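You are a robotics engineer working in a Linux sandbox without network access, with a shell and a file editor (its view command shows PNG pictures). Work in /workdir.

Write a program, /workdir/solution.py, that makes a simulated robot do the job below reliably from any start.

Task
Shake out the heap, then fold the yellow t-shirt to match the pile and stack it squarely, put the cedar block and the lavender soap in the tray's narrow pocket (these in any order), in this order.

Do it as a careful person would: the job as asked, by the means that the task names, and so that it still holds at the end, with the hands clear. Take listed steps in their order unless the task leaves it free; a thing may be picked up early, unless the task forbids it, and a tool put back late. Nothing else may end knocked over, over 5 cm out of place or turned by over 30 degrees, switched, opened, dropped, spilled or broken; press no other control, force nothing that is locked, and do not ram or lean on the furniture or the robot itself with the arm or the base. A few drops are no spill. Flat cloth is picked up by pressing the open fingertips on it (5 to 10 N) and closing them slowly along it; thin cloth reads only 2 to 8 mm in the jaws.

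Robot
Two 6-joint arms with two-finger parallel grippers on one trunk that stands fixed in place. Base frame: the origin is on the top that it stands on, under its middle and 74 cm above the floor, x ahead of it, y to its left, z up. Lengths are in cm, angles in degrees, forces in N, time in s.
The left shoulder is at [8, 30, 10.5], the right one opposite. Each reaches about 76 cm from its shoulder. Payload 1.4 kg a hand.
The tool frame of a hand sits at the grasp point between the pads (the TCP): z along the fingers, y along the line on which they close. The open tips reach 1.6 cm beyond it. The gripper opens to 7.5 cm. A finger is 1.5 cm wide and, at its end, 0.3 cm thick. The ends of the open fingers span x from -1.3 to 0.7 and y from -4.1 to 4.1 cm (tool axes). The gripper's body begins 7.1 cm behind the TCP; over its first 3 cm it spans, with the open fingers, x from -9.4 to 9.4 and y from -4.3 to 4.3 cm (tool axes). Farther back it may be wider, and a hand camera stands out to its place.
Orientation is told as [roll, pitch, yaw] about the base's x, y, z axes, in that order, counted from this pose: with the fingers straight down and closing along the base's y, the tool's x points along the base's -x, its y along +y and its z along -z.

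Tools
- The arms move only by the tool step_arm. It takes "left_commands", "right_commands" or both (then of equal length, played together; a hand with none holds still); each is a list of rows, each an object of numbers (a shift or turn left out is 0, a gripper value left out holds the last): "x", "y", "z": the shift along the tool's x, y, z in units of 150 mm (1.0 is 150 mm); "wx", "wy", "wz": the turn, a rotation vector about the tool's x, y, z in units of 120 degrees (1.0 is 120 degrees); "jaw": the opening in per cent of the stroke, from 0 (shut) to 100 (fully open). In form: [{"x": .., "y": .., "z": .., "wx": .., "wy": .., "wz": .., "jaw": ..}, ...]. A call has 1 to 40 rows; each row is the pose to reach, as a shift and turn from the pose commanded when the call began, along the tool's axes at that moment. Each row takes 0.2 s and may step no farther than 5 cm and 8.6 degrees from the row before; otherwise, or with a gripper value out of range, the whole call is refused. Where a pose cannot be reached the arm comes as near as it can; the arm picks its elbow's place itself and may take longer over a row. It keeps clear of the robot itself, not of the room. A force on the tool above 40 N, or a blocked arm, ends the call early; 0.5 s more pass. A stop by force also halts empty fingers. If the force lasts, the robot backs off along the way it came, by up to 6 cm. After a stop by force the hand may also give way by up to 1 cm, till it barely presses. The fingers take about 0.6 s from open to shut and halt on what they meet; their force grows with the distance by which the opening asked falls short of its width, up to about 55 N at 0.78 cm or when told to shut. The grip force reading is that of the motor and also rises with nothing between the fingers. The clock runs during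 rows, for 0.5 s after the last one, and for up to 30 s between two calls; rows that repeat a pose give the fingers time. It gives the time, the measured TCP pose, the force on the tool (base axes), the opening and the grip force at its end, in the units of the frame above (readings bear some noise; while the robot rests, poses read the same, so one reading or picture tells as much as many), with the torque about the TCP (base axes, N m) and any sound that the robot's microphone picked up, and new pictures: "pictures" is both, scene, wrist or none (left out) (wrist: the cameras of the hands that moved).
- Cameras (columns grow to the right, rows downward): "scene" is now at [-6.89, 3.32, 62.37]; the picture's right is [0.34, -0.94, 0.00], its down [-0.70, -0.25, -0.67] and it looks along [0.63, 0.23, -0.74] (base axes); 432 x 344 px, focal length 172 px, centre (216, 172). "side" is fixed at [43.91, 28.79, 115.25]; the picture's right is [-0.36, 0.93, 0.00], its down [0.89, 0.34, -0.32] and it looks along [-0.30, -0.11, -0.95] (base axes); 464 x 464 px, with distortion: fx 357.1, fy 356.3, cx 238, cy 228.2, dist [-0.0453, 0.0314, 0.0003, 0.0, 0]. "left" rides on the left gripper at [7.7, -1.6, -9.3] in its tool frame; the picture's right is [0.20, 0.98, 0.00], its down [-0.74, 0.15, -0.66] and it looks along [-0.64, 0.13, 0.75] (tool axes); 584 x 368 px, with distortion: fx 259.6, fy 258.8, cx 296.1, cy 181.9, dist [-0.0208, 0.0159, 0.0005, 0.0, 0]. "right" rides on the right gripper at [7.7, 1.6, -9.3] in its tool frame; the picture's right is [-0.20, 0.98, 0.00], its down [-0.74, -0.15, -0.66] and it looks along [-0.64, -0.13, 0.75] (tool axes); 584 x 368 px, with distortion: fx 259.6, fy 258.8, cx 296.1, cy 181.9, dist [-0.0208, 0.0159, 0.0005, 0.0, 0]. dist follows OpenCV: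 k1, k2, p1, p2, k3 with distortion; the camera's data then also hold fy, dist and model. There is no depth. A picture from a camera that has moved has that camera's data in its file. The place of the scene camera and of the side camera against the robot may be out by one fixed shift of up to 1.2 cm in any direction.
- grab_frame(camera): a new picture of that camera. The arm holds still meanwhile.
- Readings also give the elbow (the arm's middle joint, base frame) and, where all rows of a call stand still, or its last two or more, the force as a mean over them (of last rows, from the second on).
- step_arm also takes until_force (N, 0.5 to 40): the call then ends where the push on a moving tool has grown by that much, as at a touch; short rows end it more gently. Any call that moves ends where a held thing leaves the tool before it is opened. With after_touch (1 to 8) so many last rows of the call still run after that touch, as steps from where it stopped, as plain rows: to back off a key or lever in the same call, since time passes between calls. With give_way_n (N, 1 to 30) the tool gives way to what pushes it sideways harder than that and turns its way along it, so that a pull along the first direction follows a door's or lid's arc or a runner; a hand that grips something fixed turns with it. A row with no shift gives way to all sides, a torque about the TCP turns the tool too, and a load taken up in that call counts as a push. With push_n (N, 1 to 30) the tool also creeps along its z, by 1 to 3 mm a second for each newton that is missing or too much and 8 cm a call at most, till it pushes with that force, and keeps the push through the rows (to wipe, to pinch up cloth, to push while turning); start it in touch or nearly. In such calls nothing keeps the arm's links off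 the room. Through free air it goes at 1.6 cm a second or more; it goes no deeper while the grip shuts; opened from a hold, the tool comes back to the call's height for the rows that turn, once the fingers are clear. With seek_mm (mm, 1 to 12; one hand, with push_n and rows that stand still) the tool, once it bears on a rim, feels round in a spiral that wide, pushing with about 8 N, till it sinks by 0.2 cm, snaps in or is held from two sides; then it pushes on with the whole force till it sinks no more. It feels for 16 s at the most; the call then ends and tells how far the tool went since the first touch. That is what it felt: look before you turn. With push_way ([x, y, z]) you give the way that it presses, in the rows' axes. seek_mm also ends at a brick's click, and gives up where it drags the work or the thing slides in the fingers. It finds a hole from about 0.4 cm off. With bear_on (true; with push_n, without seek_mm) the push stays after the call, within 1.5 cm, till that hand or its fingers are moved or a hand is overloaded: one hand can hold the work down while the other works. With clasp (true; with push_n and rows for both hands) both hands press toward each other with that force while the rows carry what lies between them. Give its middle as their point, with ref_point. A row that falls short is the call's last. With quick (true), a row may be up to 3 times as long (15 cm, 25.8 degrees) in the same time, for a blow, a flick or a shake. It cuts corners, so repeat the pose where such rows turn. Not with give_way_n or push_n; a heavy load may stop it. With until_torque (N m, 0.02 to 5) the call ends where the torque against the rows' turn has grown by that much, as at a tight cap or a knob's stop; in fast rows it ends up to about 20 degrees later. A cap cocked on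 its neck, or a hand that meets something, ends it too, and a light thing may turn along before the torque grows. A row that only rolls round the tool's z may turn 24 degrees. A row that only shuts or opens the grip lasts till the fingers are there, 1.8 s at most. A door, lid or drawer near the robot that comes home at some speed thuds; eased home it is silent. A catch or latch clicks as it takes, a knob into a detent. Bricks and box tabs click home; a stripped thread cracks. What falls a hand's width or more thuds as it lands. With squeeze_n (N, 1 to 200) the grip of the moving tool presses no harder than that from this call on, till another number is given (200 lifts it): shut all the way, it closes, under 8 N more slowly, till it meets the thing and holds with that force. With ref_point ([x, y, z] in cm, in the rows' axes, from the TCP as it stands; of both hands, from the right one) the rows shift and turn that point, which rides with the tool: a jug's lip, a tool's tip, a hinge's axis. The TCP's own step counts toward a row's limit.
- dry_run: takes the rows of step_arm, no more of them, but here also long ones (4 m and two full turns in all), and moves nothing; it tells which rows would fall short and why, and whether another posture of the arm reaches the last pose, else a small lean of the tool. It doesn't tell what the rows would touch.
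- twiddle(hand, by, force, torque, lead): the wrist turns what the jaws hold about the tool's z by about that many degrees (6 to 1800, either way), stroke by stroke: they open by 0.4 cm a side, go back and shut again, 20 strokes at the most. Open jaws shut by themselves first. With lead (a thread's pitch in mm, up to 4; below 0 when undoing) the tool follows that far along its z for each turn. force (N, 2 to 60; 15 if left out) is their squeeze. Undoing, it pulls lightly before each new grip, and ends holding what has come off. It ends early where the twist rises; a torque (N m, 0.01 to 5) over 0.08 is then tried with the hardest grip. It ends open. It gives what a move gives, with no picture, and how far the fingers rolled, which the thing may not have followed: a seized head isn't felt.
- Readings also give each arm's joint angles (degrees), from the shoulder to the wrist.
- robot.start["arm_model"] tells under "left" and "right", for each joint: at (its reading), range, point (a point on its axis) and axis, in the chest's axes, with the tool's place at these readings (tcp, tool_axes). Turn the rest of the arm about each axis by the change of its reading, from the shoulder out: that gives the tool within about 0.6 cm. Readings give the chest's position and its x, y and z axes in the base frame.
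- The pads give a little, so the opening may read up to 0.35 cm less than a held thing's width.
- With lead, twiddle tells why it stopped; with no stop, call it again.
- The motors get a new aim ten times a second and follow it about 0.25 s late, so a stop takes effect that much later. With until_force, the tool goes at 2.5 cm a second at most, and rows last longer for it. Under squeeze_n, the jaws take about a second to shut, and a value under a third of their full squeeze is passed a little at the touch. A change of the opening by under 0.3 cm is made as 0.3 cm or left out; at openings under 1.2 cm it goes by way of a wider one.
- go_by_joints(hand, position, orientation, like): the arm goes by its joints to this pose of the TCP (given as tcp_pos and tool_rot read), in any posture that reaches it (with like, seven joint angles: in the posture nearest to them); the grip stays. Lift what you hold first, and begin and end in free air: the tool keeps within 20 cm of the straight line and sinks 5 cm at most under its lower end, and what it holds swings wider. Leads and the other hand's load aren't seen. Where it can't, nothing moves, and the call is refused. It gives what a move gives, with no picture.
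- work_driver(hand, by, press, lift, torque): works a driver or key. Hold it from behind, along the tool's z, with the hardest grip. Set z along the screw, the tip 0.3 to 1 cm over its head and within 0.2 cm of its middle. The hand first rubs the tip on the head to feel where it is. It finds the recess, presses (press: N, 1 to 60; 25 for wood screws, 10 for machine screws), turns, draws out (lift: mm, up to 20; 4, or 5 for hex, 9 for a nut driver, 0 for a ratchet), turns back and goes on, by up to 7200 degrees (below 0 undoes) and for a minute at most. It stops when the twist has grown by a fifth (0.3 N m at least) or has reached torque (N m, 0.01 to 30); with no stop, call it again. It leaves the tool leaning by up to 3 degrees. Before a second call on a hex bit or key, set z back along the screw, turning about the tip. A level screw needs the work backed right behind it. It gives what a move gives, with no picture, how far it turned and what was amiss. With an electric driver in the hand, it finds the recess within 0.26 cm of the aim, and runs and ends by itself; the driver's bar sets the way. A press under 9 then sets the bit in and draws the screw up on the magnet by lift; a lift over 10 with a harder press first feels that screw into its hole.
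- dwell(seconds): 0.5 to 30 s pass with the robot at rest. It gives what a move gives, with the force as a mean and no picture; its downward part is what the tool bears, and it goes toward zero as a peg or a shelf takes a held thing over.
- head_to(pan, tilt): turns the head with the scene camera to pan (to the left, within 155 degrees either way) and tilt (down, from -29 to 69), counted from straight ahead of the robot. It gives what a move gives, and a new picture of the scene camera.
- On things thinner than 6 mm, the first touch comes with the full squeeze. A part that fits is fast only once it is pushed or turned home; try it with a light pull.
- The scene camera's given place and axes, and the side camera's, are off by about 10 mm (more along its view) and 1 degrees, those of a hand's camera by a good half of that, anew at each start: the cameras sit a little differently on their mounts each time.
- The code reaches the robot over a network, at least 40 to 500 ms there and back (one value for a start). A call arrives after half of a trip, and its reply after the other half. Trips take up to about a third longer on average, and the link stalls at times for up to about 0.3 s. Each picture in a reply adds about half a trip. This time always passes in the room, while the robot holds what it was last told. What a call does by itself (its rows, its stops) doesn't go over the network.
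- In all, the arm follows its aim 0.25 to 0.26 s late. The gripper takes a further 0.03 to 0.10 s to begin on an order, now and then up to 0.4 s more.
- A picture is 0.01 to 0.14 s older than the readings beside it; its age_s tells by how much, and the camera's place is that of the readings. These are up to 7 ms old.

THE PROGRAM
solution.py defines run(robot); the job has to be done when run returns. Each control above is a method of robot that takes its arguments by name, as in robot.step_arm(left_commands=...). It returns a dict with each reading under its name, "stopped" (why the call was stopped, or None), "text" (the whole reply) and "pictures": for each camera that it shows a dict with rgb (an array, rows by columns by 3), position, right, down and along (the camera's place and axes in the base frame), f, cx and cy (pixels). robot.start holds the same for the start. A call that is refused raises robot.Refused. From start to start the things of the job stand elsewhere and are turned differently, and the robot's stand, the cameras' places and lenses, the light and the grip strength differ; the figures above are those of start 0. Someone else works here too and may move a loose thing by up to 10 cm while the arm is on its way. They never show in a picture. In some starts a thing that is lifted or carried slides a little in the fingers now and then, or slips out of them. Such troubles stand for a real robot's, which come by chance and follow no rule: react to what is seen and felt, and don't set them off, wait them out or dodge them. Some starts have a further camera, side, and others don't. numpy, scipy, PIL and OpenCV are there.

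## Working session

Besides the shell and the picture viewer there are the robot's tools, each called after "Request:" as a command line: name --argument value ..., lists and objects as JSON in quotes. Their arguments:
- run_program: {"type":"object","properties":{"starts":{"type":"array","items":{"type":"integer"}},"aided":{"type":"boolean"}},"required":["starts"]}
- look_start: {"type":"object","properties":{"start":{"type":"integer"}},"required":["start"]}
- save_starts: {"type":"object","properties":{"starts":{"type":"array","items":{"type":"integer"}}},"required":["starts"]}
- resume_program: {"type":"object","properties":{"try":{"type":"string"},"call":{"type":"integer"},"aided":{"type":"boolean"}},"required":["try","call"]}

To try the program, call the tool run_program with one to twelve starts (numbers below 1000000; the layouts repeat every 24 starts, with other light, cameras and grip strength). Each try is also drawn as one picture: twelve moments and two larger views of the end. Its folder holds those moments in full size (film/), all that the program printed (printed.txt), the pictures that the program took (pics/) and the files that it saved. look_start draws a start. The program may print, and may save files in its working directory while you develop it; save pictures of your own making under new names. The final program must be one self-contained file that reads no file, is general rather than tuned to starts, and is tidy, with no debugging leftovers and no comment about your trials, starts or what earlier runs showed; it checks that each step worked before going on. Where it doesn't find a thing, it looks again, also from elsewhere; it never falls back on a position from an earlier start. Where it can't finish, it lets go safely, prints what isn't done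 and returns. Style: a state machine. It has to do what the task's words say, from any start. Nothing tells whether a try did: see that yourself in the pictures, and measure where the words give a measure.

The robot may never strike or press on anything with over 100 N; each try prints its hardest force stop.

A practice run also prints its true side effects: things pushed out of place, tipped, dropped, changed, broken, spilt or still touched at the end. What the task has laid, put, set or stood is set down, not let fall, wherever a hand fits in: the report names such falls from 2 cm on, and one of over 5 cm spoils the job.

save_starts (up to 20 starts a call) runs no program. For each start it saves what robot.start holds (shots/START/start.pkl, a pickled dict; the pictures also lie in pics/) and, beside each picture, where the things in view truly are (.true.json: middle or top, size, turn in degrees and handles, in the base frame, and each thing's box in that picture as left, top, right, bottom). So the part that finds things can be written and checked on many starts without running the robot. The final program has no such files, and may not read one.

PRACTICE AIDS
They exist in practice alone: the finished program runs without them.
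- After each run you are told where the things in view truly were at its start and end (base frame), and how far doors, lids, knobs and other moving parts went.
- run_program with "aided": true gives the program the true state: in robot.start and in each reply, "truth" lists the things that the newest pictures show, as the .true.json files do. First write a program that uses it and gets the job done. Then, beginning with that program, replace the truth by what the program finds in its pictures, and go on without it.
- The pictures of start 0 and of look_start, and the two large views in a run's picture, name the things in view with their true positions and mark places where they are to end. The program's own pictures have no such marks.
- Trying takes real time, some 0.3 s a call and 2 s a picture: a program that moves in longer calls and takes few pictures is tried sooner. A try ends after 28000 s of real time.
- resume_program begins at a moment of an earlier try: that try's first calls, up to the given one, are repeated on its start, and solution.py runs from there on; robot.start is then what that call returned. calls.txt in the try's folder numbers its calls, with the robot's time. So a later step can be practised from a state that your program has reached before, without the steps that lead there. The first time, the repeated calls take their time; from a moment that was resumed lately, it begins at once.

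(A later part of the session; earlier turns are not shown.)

```bash
cd /workdir; ls; ls src dev; wc -l src/*.py; cat solution.py
```

```text
dev
out
pics
runs
shots
solution.py
src
start0
dev:
G.py
__pycache__
body.py
bulk.py
cam.py
e_job_015.py
e_job_019.py
exp009.py
exp017.py
exp019.py
gapcheck.py
kin.py
lib.py
limit.py
mock.py
mock2.py
mot.py
orth.py
ov.py
pics.py
rec.pkl
sheet.py
shut.sh
strip.py
t_cal.py
t_chk.py
t_heap.py
t_map.py
t_map2.py
t_map3.py
t_opt.py
t_opt2.py
t_probe.py
t_probe2.py
t_small.py
t_tip.py
t_two.py
t_wrist.py
wrap.py
zoom.py

src:
a_head.py
b_see.py
c_shape.py
d_move.py
e_job.py
   43 src/a_head.py
  182 src/b_see.py
   69 src/c_shape.py
  190 src/d_move.py
  448 src/e_job.py
  932 total
import sys; sys.path.insert(0,'/workdir/dev')
from wrap import *
@safe
def run(robot):
    G,R=load(robot); V=G['V']; V.update(state='fold_half',snap='scene'); log(V)
    for f in ('gapcheck',): exec(compile(open('/workdir/dev/%s.py'%f).read(),f,'exec'),G)
    G['run'](R)
```

```bash
cd /workdir; cat src/a_head.py src/b_see.py
```

```text
"""Shake out and fold the yellow t-shirt, stack it on the pile, then stow the block and the soap.

Lengths are in cm and angles in degrees, in the robot's base frame.
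"""
from collections import namedtuple

import cv2
import numpy as np
from scipy import ndimage
from scipy.optimize import least_squares
from scipy.spatial.transform import Rotation, Slerp

HANDS = ("left", "right")
SIDE = {"left": 1, "right": -1}
THINGS = {"block": (5.0, 3.2, 2.0), "soap": (5.6, 3.4, 2.0)}    # length, width and height


class Trouble(Exception):
    """A step did not give the result that the next one needs."""


def vec(*values):
    return np.array(values, float)


def unit(v):
    return np.asarray(v, float) / (np.linalg.norm(v) + 1e-9)


def bearing(v):
    return float(np.degrees(np.arctan2(v[1], v[0])))


def heading(angle):
    return vec(np.cos(np.radians(angle)), np.sin(np.radians(angle)))


def left_of(v):
    return vec(-v[1], v[0])


def wrapped(angle, period=360):
    return (angle + period / 2) % period - period / 2


# ---------------------------------------------------------------- pictures

# Colours as (log red/green, log blue/green), counted from the table's own colour.
TINTS = {"shirt": (0.29, -0.57), "block": (0.58, -0.15), "soap": (0.19, 0.33), "pile": (0.23, 0.38),
         "tray": (0.2, 0.08)}
PLATE_X, PLATE_Y, PLATE_Z = (2.6, 9.3), 20.0, 0.2     # inner ends of the arms' mounting plates
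Box = namedtuple("Box", "middle yaw size contrast")    # size: along the yaw's heading and across it


class Picture:
    """A camera picture with its pose; `mount` is a correction (shift, turn) in the camera's axes."""

    def __init__(self, data, mount=np.zeros(6)):
        self.data = data
        axes = np.array([data["right"], data["down"], data["along"]], float).T
        self.position = np.array(data["position"], float) + axes @ mount[:3]
        self.axes = axes @ Rotation.from_rotvec(np.radians(mount[3:])).as_matrix()
        self.matrix = np.array([[data["f"], 0, data["cx"]], [0, data.get("fy", data["f"]), data["cy"]], [0, 0, 1]])
        self.distortion = np.array(data.get("dist", np.zeros(5)), float)

    def pixels(self, points):
        x, y, z = np.moveaxis((np.asarray(points, float) - self.position) @ self.axes, -1, 0)
        z = np.maximum(z, 1e-3)
        x, y = np.clip(x / z, -3, 3), np.clip(y / z, -3, 3)
        k1, k2, p1, p2, k3 = self.distortion
        r = x * x + y * y
        gain = 1 + r * (k1 + r * (k2 + r * k3))
        x, y = x * gain + 2 * p1 * x * y + p2 * (r + 2 * x * x), y * gain + p1 * (r + 2 * y * y) + 2 * p2 * x * y
        return np.stack([x, y], -1) * self.matrix.diagonal()[:2] + self.matrix[:2, 2]

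    def rays(self, pixels):
        flat = cv2.undistortPoints(np.array(pixels, float).reshape(-1, 1, 2), self.matrix, self.distortion)[:, 0]
        return np.c_[flat, np.ones(len(flat))] @ self.axes.T

    def places(self, pixels, z):
        rays = self.rays(pixels)
        return self.position[:2] + rays[:, :2] * ((z - self.position[2]) / rays[:, 2])[:, None]


class Plan:
    """A picture redrawn from above on the level z: rows run along x, columns along y."""

    def __init__(self, picture, xs, ys, z, table_tint=(0, 0), cell=0.25):
        self.origin, self.cell, self.z, self.eye = vec(xs[0], ys[0]), cell, z, picture.position
        self.x, self.y = np.meshgrid(np.arange(*xs, cell), np.arange(*ys, cell), indexing="ij")
        u, v = np.moveaxis(picture.pixels(np.dstack([self.x, self.y, 0 * self.x + z])).astype(np.float32), -1, 0)
        rgb = np.asarray(picture.data["rgb"], np.float32)
        self.seen = (u > 1) & (v > 1) & (u < rgb.shape[1] - 2) & (v < rgb.shape[0] - 2)
        self.rgb = cv2.remap(cv2.GaussianBlur(rgb, (0, 0), 0.5), u, v, cv2.INTER_LINEAR, None, cv2.BORDER_REPLICATE)
        red, self.light, blue = np.moveaxis(np.log(self.rgb + 6), -1, 0)
        self.red, self.blue = red - self.light - table_tint[0], blue - self.light - table_tint[1]

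    def points(self, mask):
        return np.c_[self.x[mask], self.y[mask]]

    def sample(self, field, points):
        cells = np.moveaxis((np.asarray(points, float) - self.origin) / self.cell, -1, 0)
        return ndimage.map_coordinates(np.asarray(field, np.float32), cells, order=1, mode="nearest")

    def smooth(self, field, cm):
        return cv2.GaussianBlur(np.asarray(field, np.float32), (0, 0), cm / self.cell)

    def disc(self, radius):
        return cv2.getStructuringElement(cv2.MORPH_ELLIPSE, (2 * round(radius / self.cell) + 1,) * 2)

    def opened(self, mask, radius):
        return cv2.morphologyEx(mask.astype(np.uint8), cv2.MORPH_OPEN, self.disc(radius)) > 0

    def closed(self, mask, radius):
        return cv2.morphologyEx(mask.astype(np.uint8), cv2.MORPH_CLOSE, self.disc(radius)) > 0

    def area(self, mask):
        return mask.sum() * self.cell ** 2

    def blobs(self, mask, least):
        """The connected parts of a mask that are at least so large, largest first."""
        count, labels, stats, _ = cv2.connectedComponentsWithStats(mask.astype(np.uint8))
        order = sorted(range(1, count), key=lambda i: -stats[i, cv2.CC_STAT_AREA])
        return [labels == i for i in order if stats[i, cv2.CC_STAT_AREA] * self.cell ** 2 >= least]

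    def outline(self, mask):
        contours, _ = cv2.findContours(mask.astype(np.uint8), cv2.RETR_EXTERNAL, cv2.CHAIN_APPROX_NONE)
        return max(contours, key=len)[:, 0, ::-1] * self.cell + self.origin

    def likeness(self, name, spread=22):
        """What share of the way from the table's colour to the named one each place shows."""
        tint = vec(*TINTS[name])
        along = (self.red * tint[0] + self.blue * tint[1]) / (tint @ tint)
        off = wrapped(np.degrees(np.arctan2(self.blue, self.red)) - bearing(tint))
        return np.clip(along, 0, 1) * (self.seen & (np.abs(off) < spread))

    def box(self, field, middle, yaw, size, heights, reach, swing, give=0.0):
        """Fits an upright box to where `field` is high, within a reach and a swing of the guess.

        Its sides may give by so much from the size. Gives middle, yaw, size and the contrast at the sides.
        """
        steps = np.arange(-round(reach * 10), round(reach * 10) + 1) / 10
        allowed = np.abs(steps[:, None] + steps) <= give + 0.01
        fits = []
        for turn in yaw + np.linspace(-swing, swing, 25):
            drops = []
            for side in range(4):
                normal, half, breadth = heading(turn + 90 * side), size[side % 2] / 2, size[1 - side % 2] / 2
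                z = heights[int((self.eye[:2] - middle) @ normal < half)]
                rim = middle + (half + steps)[:, None, None] * normal + np.linspace(-0.75, 0.75, 14)[:, None] * breadth * left_of(normal)
                rim = self.eye[:2] + (rim - self.eye[:2]) * (self.eye[2] - self.z) / (self.eye[2] - z)
                drops.append(sum(self.sample(field, rim - d * normal) - self.sample(field, rim + d * normal) for d in (0.2, 0.5)).mean(1) / 2)
            pairs = [np.where(allowed, drops[axis][:, None] + drops[axis + 2], -9) for axis in (0, 1)]
            moved = np.array([steps[list(np.unravel_index(pair.argmax(), pair.shape))] for pair in pairs])
            shift = (moved[:, 0] - moved[:, 1]) / 2
            fits.append(Box(middle + shift[0] * heading(turn) + shift[1] * heading(turn + 90), turn,
                            size + moved.sum(1), sum(pair.max() for pair in pairs) / 4))
        return max(fits, key=lambda fit: fit.contrast)

    def greenest(self):
        """The table's colour, where it fills a good part of the plan."""
        red, blue = self.smooth(self.red, 0.5)[self.seen], self.smooth(self.blue, 0.5)[self.seen]
        bare = red < np.percentile(red, 20) + 0.05
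        return vec(np.median(red[bare]), np.median(blue[bare]))


def fit_line(u, v, keep=0.7):
    """v = a + b u through the points that agree best; gives (a, b) and those points."""
    chosen = np.abs(v - np.median(v)) <= np.quantile(np.abs(v - np.median(v)), keep)
    for _ in range(5):
        b, a = np.polyfit(u[chosen], v[chosen], 1)
        miss = np.abs(v - a - b * u)
        chosen = miss <= max(np.quantile(miss, keep), 0.15)
    return (a, b), chosen


def plate_end(picture, tint, side):
    """The pixel of the middle of a mounting plate's inner end."""
    plan = Plan(picture, (-5, 17), sorted((side * 12, side * 32)), PLATE_Z, tint, cell=0.1)
    bare = plan.light - 1.5 * np.clip(plan.red + plan.blue, -0.1, 0.35)
    middle, half = vec(np.mean(PLATE_X), side * PLATE_Y), np.ptp(PLATE_X) / 2
    shifts = np.stack(np.meshgrid(*[np.arange(-4.5, 4.5, 0.1)] * 2), -1).reshape(-1, 1, 2)
    end = [(x, 0) for x in np.linspace(0.6 - half, half - 0.6, 12)]
    edges = [(end, (0, -side))] + [([(s * half, side * y) for y in np.linspace(0.6, 4, 8)], (s, 0)) for s in (1, -1)]
    score = 0
    for points, normal in edges:
        at, step = middle + shifts + points, 0.25 * vec(*normal)
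        score = score + np.sqrt(np.maximum((plan.sample(bare, at + step) - plan.sample(bare, at - step)).mean(1), 0))
    return picture.pixels(np.r_[middle + shifts[score.argmax(), 0], PLATE_Z])


def table_edge(picture, tint, axis, sign, span):
    """Pixels on a straight edge of the table: the front one (axis 0, sign 1) or the right one (1, -1)."""
    plan = Plan(picture, (-16, 76), (-76, 34), 0, tint)
    table = np.hypot(plan.smooth(plan.red, 0.4), plan.smooth(plan.blue, 0.4)) < 0.13
    normal, along = sign * np.eye(2)[axis], np.arange(*span, 0.5)
    lines = np.stack(np.meshgrid(np.arange(28, 70, 0.25), np.arange(-0.07, 0.071, 0.01)), -1).reshape(-1, 2)
    rims = (lines[:, :1] + lines[:, 1:] * along)[..., None] * normal + along[:, None] * np.eye(2)[1 - axis]
    drops = plan.sample(plan.light, rims - 0.7 * normal) - plan.sample(plan.light, rims + 0.7 * normal)
    drops = np.clip(drops, 0, 0.8) * plan.sample(table & plan.seen, rims - 1.5 * normal)
    best = drops.sum(1).argmax()
    rim, steps = rims[best][drops[best] > 0.5 * drops[best].max()], np.arange(-1.2, 1.21, 0.1)
    falls = np.maximum(-np.diff(plan.sample(np.exp(plan.light), rim[:, None] + steps[:, None] * normal)), 0) ** 2
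    rim = rim + (falls @ (steps[1:] - 0.05) / (falls.sum(1) + 1e-6))[:, None] * normal
    rim = rim[fit_line(rim[:, 1 - axis], rim[:, axis])[1]]
    return picture.pixels(np.c_[rim, np.zeros(len(rim))])


def calibrate(data):
    """From a view of the table: the head camera's mounting error, the table's colour, front x and right y."""
    picture = Picture(data)
    tint = Plan(picture, (-6, 32), (-19, 19), 0).greenest()
    ends = [plate_end(picture, tint, side) for side in (1, -1)]
    front, right = table_edge(picture, tint, 0, 1, (-34, 30)), table_edge(picture, tint, 1, -1, (-12, 48))

    def misses(mount):
        trial = Picture(data, mount)
        plates = trial.places(ends, PLATE_Z) - [(np.mean(PLATE_X), side * PLATE_Y) for side in (1, -1)]
        xs, ys = trial.places(front, 0)[:, 0], trial.places(right, 0)[:, 1]
        return np.r_[plates.ravel() / 0.12, (xs - xs.mean()) / (0.04 * len(xs) ** 0.5),
                     (ys - ys.mean()) / (0.06 * len(ys) ** 0.5), mount / [0.7, 0.7, 1.1, 0.7, 0.7, 0.7]]

    mount = least_squares(misses, np.zeros(6)).x
    picture = Picture(data, mount)
    return mount, tint, picture.places(front, 0)[:, 0].mean(), picture.places(right, 0)[:, 1].mean()
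```

```bash
cd /workdir; cat src/c_shape.py src/d_move.py
```

```text
# ---------------------------------------------------------------- outlines

def resampled(outline, step=0.25):
    """A closed outline as evenly spaced, lightly smoothed points that run anticlockwise."""
    if cv2.contourArea(outline.astype(np.float32), oriented=True) < 0:
        outline = outline[::-1]
    ring = ndimage.gaussian_filter1d(outline, 1.2, axis=0, mode="wrap")
    ring = np.vstack([ring, ring[:1]])
    run = np.r_[0, np.cumsum(np.linalg.norm(np.diff(ring, axis=0), axis=1))]
    return np.stack([np.interp(np.arange(0, run[-1], step), run, ring[:, i]) for i in (0, 1)], -1)


def corners(ring, arm=2.5, least=35):
    """The outward corners of a resampled outline: (point, outward direction, bend)."""
    n = int(arm / 0.25)
    before, after = ring - np.roll(ring, n, 0), np.roll(ring, -n, 0) - ring
    bend = wrapped(np.degrees(np.arctan2(after[:, 1], after[:, 0]) - np.arctan2(before[:, 1], before[:, 0])))
    peaks = np.flatnonzero((bend == ndimage.maximum_filter1d(bend, n, mode="wrap")) & (bend > least))
    return [(ring[i], unit(unit(before[i]) - unit(after[i])), bend[i]) for i in peaks]


def opposite_tips(ring, eye):
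    """Two sharp corners far apart, left one first. What lies behind a heap counts less: it may be the heap's top."""
    found, middle = corners(ring), ring.mean(0)
    away = unit(middle - eye[:2])

    def merit(a, b):
        behind = sum(max(0, (p - middle) @ away) for p in (a[0], b[0]))
        return np.linalg.norm(a[0] - b[0]) + 0.06 * (min(a[2], 90) + min(b[2], 90)) - 0.35 * behind

    pairs = [(a, b) for a in found for b in found if a[0][1] > b[0][1] + 6]
    if not pairs:
        raise Trouble("the shirt shows no corners to take")
    return max(pairs, key=lambda pair: merit(*pair))


def side_line(points, normal, span):
    """The straight edge that bounds these points towards `normal`, within a span to the left of it: (normal, offset)."""
    along, out = points @ left_of(normal), points @ normal
    stations = [s for s in np.arange(*span, 0.5) if (np.abs(along - s) < 0.25).any()]
    if len(stations) < 6:
        raise Trouble("an edge of the shirt is not in view")
    (a, b), _ = fit_line(np.array(stations), np.array([out[np.abs(along - s) < 0.25].max() for s in stations]))
    return unit(normal - b * left_of(normal)), a / np.hypot(1, b)


def hull_moments(points):
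    """The middle, the stretch (two numbers for its amount and direction) and the area of the points' hull."""
    m = cv2.moments(cv2.convexHull(np.float32(points)))
    area = m["m00"] + 1e-9
    return vec(m["m10"], m["m01"]) / area, vec(m["mu20"] - m["mu02"], 2 * m["mu11"]) / area, area


def small_things(plan, name, where):
    """What looks like the named thing, as (misfit, middle, yaw of its length), the best match first."""
    length, width, height = THINGS[name]
    like = plan.likeness(name, 20) * (plan.light > np.median(plan.light[plan.seen]) - 0.8) * where
    tinted, found = plan.likeness(name, 90) > 0.5, []
    for part in plan.blobs(plan.closed(like > 0.5, 1.2), 5):
        part = ndimage.binary_fill_holes(part | tinted & (cv2.dilate(part.astype(np.uint8), plan.disc(0.75)) > 0))
        middle, stretch, area = hull_moments(plan.points(part))
        rise = (middle - plan.eye[:2]) * height / (plan.eye[2] - plan.z)
        signs = np.array([(a, b, c) for a in (-0.5, 0.5) for b in (-0.5, 0.5) for c in (-0.5, 0.5)])
        models = [hull_moments(signs @ [length * heading(yaw), width * heading(yaw + 90), rise]) for yaw in range(180)]
        misses = [np.linalg.norm(model[1] - stretch) + 2 * abs(np.log(area / model[2])) for model in models]
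        found.append((min(misses) + 2 * (1 - like[part].mean()), middle, int(np.argmin(misses))))
    return sorted(found, key=lambda thing: thing[0])


# ---------------------------------------------------------------- arms
# A pose is (x, y, z, yaw, pitch, roll). With pitch the fingers point ahead along the yaw's heading and
# both tips stay level; with roll they point to the left of it, along the line on which they close.

DOWN = np.diag([-1.0, 1, -1])
SHOULDER = {hand: vec(6, 30 * SIDE[hand], 10.5) for hand in HANDS}
UPPER_ARM, FOREARM, WRIST, HAND, CRANK = 26.4, 25.22, 7.4, 16.63, 4.4
JOINT_RANGE = vec(-148, -88, 10, -74, 2, -118), vec(173, 118, 161, 101.7, 178, 118)
TIPS = 1.6                                              # how far the fingertips reach beyond the TCP


def pose(place, z, yaw=0.0, pitch=0.0, roll=0.0):
    return vec(place[0], place[1], z, yaw, pitch, roll)


def posture(hand, place, axes):
    """The six joint angles, in radians, that bring the tool to a place with these axes."""
    x, z = axes[..., 0], axes[..., 2]
    wrist = place - CRANK * x - HAND * z - SHOULDER[hand]
    swing = np.arctan2(wrist[..., 1], wrist[..., 0])
    cos, sin = np.cos(swing), np.sin(swing)
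    dip = wrapped(np.arctan2(z[..., 0] * cos + z[..., 1] * sin, z[..., 2]) - np.pi / 2, 2 * np.pi) + np.pi / 2
    out, up = np.hypot(wrist[..., 0], wrist[..., 1]) - 2 - WRIST * np.sin(dip), wrist[..., 2] - WRIST * np.cos(dip)
    elbow = np.arccos(np.clip((out ** 2 + up ** 2 - UPPER_ARM ** 2 - FOREARM ** 2) / (2 * UPPER_ARM * FOREARM), -1, 1))
    lift = np.arctan2(out, up) - np.arctan2(FOREARM * np.sin(elbow), UPPER_ARM + FOREARM * np.cos(elbow))
    aside = np.pi / 2 + np.arcsin(np.clip(z[..., 1] * cos - z[..., 0] * sin, -1, 1))
    unrolled = np.stack([cos * np.cos(dip), sin * np.cos(dip), -np.sin(dip)], -1)
    roll = np.arctan2((x * np.cross(z, unrolled)).sum(-1), (x * unrolled).sum(-1))
    return np.stack([swing, lift, elbow, dip - lift - elbow, aside, roll], -1)


def joint_margin(hand, place, axes):
    """By how many degrees the arm's joints stay inside their range; negative where it cannot reach."""
    joints = np.degrees(posture(hand, place, axes)) * (-SIDE[hand], 1, 1, 1, 1, 1)
    return np.minimum(joints - JOINT_RANGE[0], JOINT_RANGE[1] - joints).min(-1)


def plain_axes(poses):
    return Rotation.from_euler("ZYX", np.asarray(poses)[..., 3:] * (1, -1, 1), degrees=True).as_matrix() @ DOWN


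def tool_axes(hand, poses):
    """The tool's axes for each pose, leaning away from the shoulder as far as reaching it takes."""
    away = poses[:, :2] - SHOULDER[hand][:2]
    pivot = np.c_[away[:, 1], -away[:, 0], np.zeros(len(poses))] / np.linalg.norm(away, axis=1)[:, None]
    upright, leans = plain_axes(poses), np.radians(np.arange(0, 110, 3.0))
    trials = Rotation.from_rotvec((pivot[:, None] * leans[:, None]).reshape(-1, 3)).as_matrix()
    spare = joint_margin(hand, poses[:, None, :3], trials.reshape(len(poses), -1, 3, 3) @ upright[:, None]) - 3
    first = np.where((spare >= 0).any(1), (spare >= 0).argmax(1), spare.argmax(1))
    rows, before = np.arange(len(poses)), np.maximum(first - 1, 0)
    back = np.clip(spare[rows, first] / (spare[rows, first] - spare[rows, before] + 1e-9), 0, 1)
    lean = leans[first] - back * (leans[first] - leans[before])
    return Rotation.from_rotvec(pivot * lean[:, None]).as_matrix() @ upright


def by_tips(hand, wanted):
    """The pose that brings the fingertips, rather than the TCP, over the wanted place."""
    return wanted - np.r_[TIPS * tool_axes(hand, wanted[None])[0, :2, 2], 0, 0, 0, 0]


def row_between(start, end):
    shift = start[1].T @ (end[0] - start[0]) / 15
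    turn = np.degrees(Rotation.from_matrix(start[1].T @ end[1]).as_rotvec()) / 120
    return dict(zip(("x", "y", "z", "wx", "wy", "wz"), map(float, np.r_[shift, turn])))


class Arms:
    """Keeps track of what each hand was last told, since all rows count from that."""

    def __init__(self, robot):
        self.robot, self.reading = robot, robot.start
        self.aim = {hand: self.measured(hand) for hand in HANDS}
        self.pose = {hand: np.r_[self.aim[hand][0], self.reading[hand + "_tool_rot"][2], 0, 0] for hand in HANDS}
        self.unsure = set(HANDS)

    def measured(self, hand):
        axes = Rotation.from_euler("xyz", self.reading[hand + "_tool_rot"], degrees=True).as_matrix() @ DOWN
        return np.array(self.reading[hand + "_tcp_pos"], float), axes

    def opening(self, hand):
        return self.reading[hand + "_opening"]

    def call(self, name, **arguments):
        self.reading = {**self.reading, "stopped": None, **getattr(self.robot, name)(**arguments)}
        return self.reading

    def step(self, rows, **options):
        """Plays one call of (place, axes, jaw) rows for each hand; tells whether it ran to its end."""
        commands = {hand + "_commands": [dict(row_between(self.aim[hand], row), **row[2]) for row in rows[hand]]
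                    for hand in rows}
        reply = self.call("step_arm", **commands, **options)
        whole = not reply["stopped"] and "out of reach" not in reply["text"]
        for hand in rows:
            self.aim[hand] = rows[hand][-1][:2] if whole else self.measured(hand)
            if not whole:
                self.pose[hand] = np.r_[self.aim[hand][0], self.reading[hand + "_tool_rot"][2], 0, 0]
                self.unsure.add(hand)
        return whole

    def settle(self, hand):
        """In free air: sets the hand's aim outright, after a call has left it in doubt."""
        axes = tool_axes(hand, self.pose[hand][None])[0]
        angles = Rotation.from_matrix(axes @ DOWN).as_euler("xyz", degrees=True)
        reply = self.call("go_by_joints", hand=hand, position=self.pose[hand][:3].tolist(), orientation=angles.tolist())
        self.aim[hand] = self.measured(hand) if reply["stopped"] else (self.pose[hand][:3].copy(), axes)
        self.unsure.discard(hand)

    def can_reach(self, ways):
        """Whether the hands can pass through these poses without meeting the robot."""
        commands = {hand + "_commands": [row_between(self.aim[hand], row) for row in
                                         zip(np.array(way)[:, :3], tool_axes(hand, np.array(way)))]
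                    for hand, way in ways.items()}
        return "fall short" not in self.robot.dry_run(**commands)["text"]


class Motion:
    """A way for one or both hands, built leg by leg and then played."""

    def __init__(self, arms, hands):
        self.arms, self.grip, self.quick = arms, {hand: {} for hand in hands}, False
        self.pose = {hand: arms.pose[hand] for hand in hands}
        self.last = {hand: arms.aim[hand] for hand in hands}
        self.rows = {hand: [] for hand in hands}

    def jaw(self, cm, hands=HANDS):
        self.grip.update({hand: {"jaw": float(np.clip(cm / 0.075, 0, 100))} for hand in self.grip if hand in hands})
        return self

    def to(self, poses, speed=24):
        """On to these poses, at so many cm a second at the most."""
        step, turn = speed / 5, np.radians(8.3 if speed < 25 else min(speed / 2.5, 24))
        self.quick |= speed >= 25
        places, turns, effort = {}, {}, 1e-6
        for hand in self.rows:
            way = np.linspace(self.pose[hand], poses.get(hand, self.pose[hand]), 25)
            places[hand] = np.vstack([self.last[hand][0], way[1:, :3]])
            turns[hand] = Rotation.from_matrix(np.concatenate([[self.last[hand][1]], tool_axes(hand, way[1:])]))
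            effort = np.maximum(effort, np.linalg.norm(np.diff(places[hand], axis=0), axis=1) / step)
            effort = np.maximum(effort, (turns[hand][:-1].inv() * turns[hand][1:]).magnitude() / turn)
            self.pose[hand] = way[-1]
        run = np.r_[0, np.cumsum(effort)]
        marks = np.linspace(0, run[-1], int(np.ceil(run[-1])) + 1)[1:]
        for hand in self.rows:
            stops = np.stack([np.interp(marks, run, places[hand][:, i]) for i in range(3)], -1)
            self.rows[hand] += [(*row, self.grip[hand]) for row in zip(stops, Slerp(run, turns[hand])(marks).as_matrix())]
            self.last[hand] = self.rows[hand][-1][:2]
        return self

    def travel(self, poses):
        """On through free air, giving the arms' own shoulders a wide berth."""
        bends = {}
        for hand, end in poses.items():
            start = self.pose[hand]
            share = (SHOULDER[hand][1] - start[1]) / (end[1] - start[1] + 1e-9)
            bend = start + share * (end - start)
            if 0 < share < 1 and bend[0] < 25:
                bends[hand] = np.r_[25, bend[1], max(bend[2], 11), bend[3:]]
        if bends:
            self.to({hand: bends.get(hand, (self.pose[hand] + end) / 2) for hand, end in poses.items()}, 50)
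        return self.to(poses, 50)

    def by(self, x=0.0, y=0.0, z=0.0, speed=24):
        return self.to({hand: self.pose[hand] + (x, y, z, 0, 0, 0) for hand in self.rows}, speed)

    def wait(self, rows):
        """Rows that all but stand still, so that each takes its usual time whatever the fingers do."""
        for hand, (place, axes) in self.last.items():
            self.rows[hand] += [(place + (0, 0, 0.06 * (i % 2)), axes, self.grip[hand]) for i in range(rows - 1, -1, -1)]
        return self

    def shut(self, rows):
        """Fingers that rub on cloth close slowly, and stay where they are when the call ends."""
        for hand, (place, axes) in self.jaw(0).last.items():
            self.rows[hand].append((place, axes, self.grip[hand]))
        return self.wait(rows)

    def play(self, pictures=None, **options):
        """Tells whether the hands got to the end."""
        count = len(next(iter(self.rows.values())))
        if self.quick:
            options["quick"] = True
        self.arms.pose.update(self.pose)
        for first in range(0, count, 40):
            if pictures and first + 40 >= count:
                options["pictures"] = pictures
            if not self.arms.step({hand: rows[first:first + 40] for hand, rows in self.rows.items()}, **options):
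                return False
        return True
```

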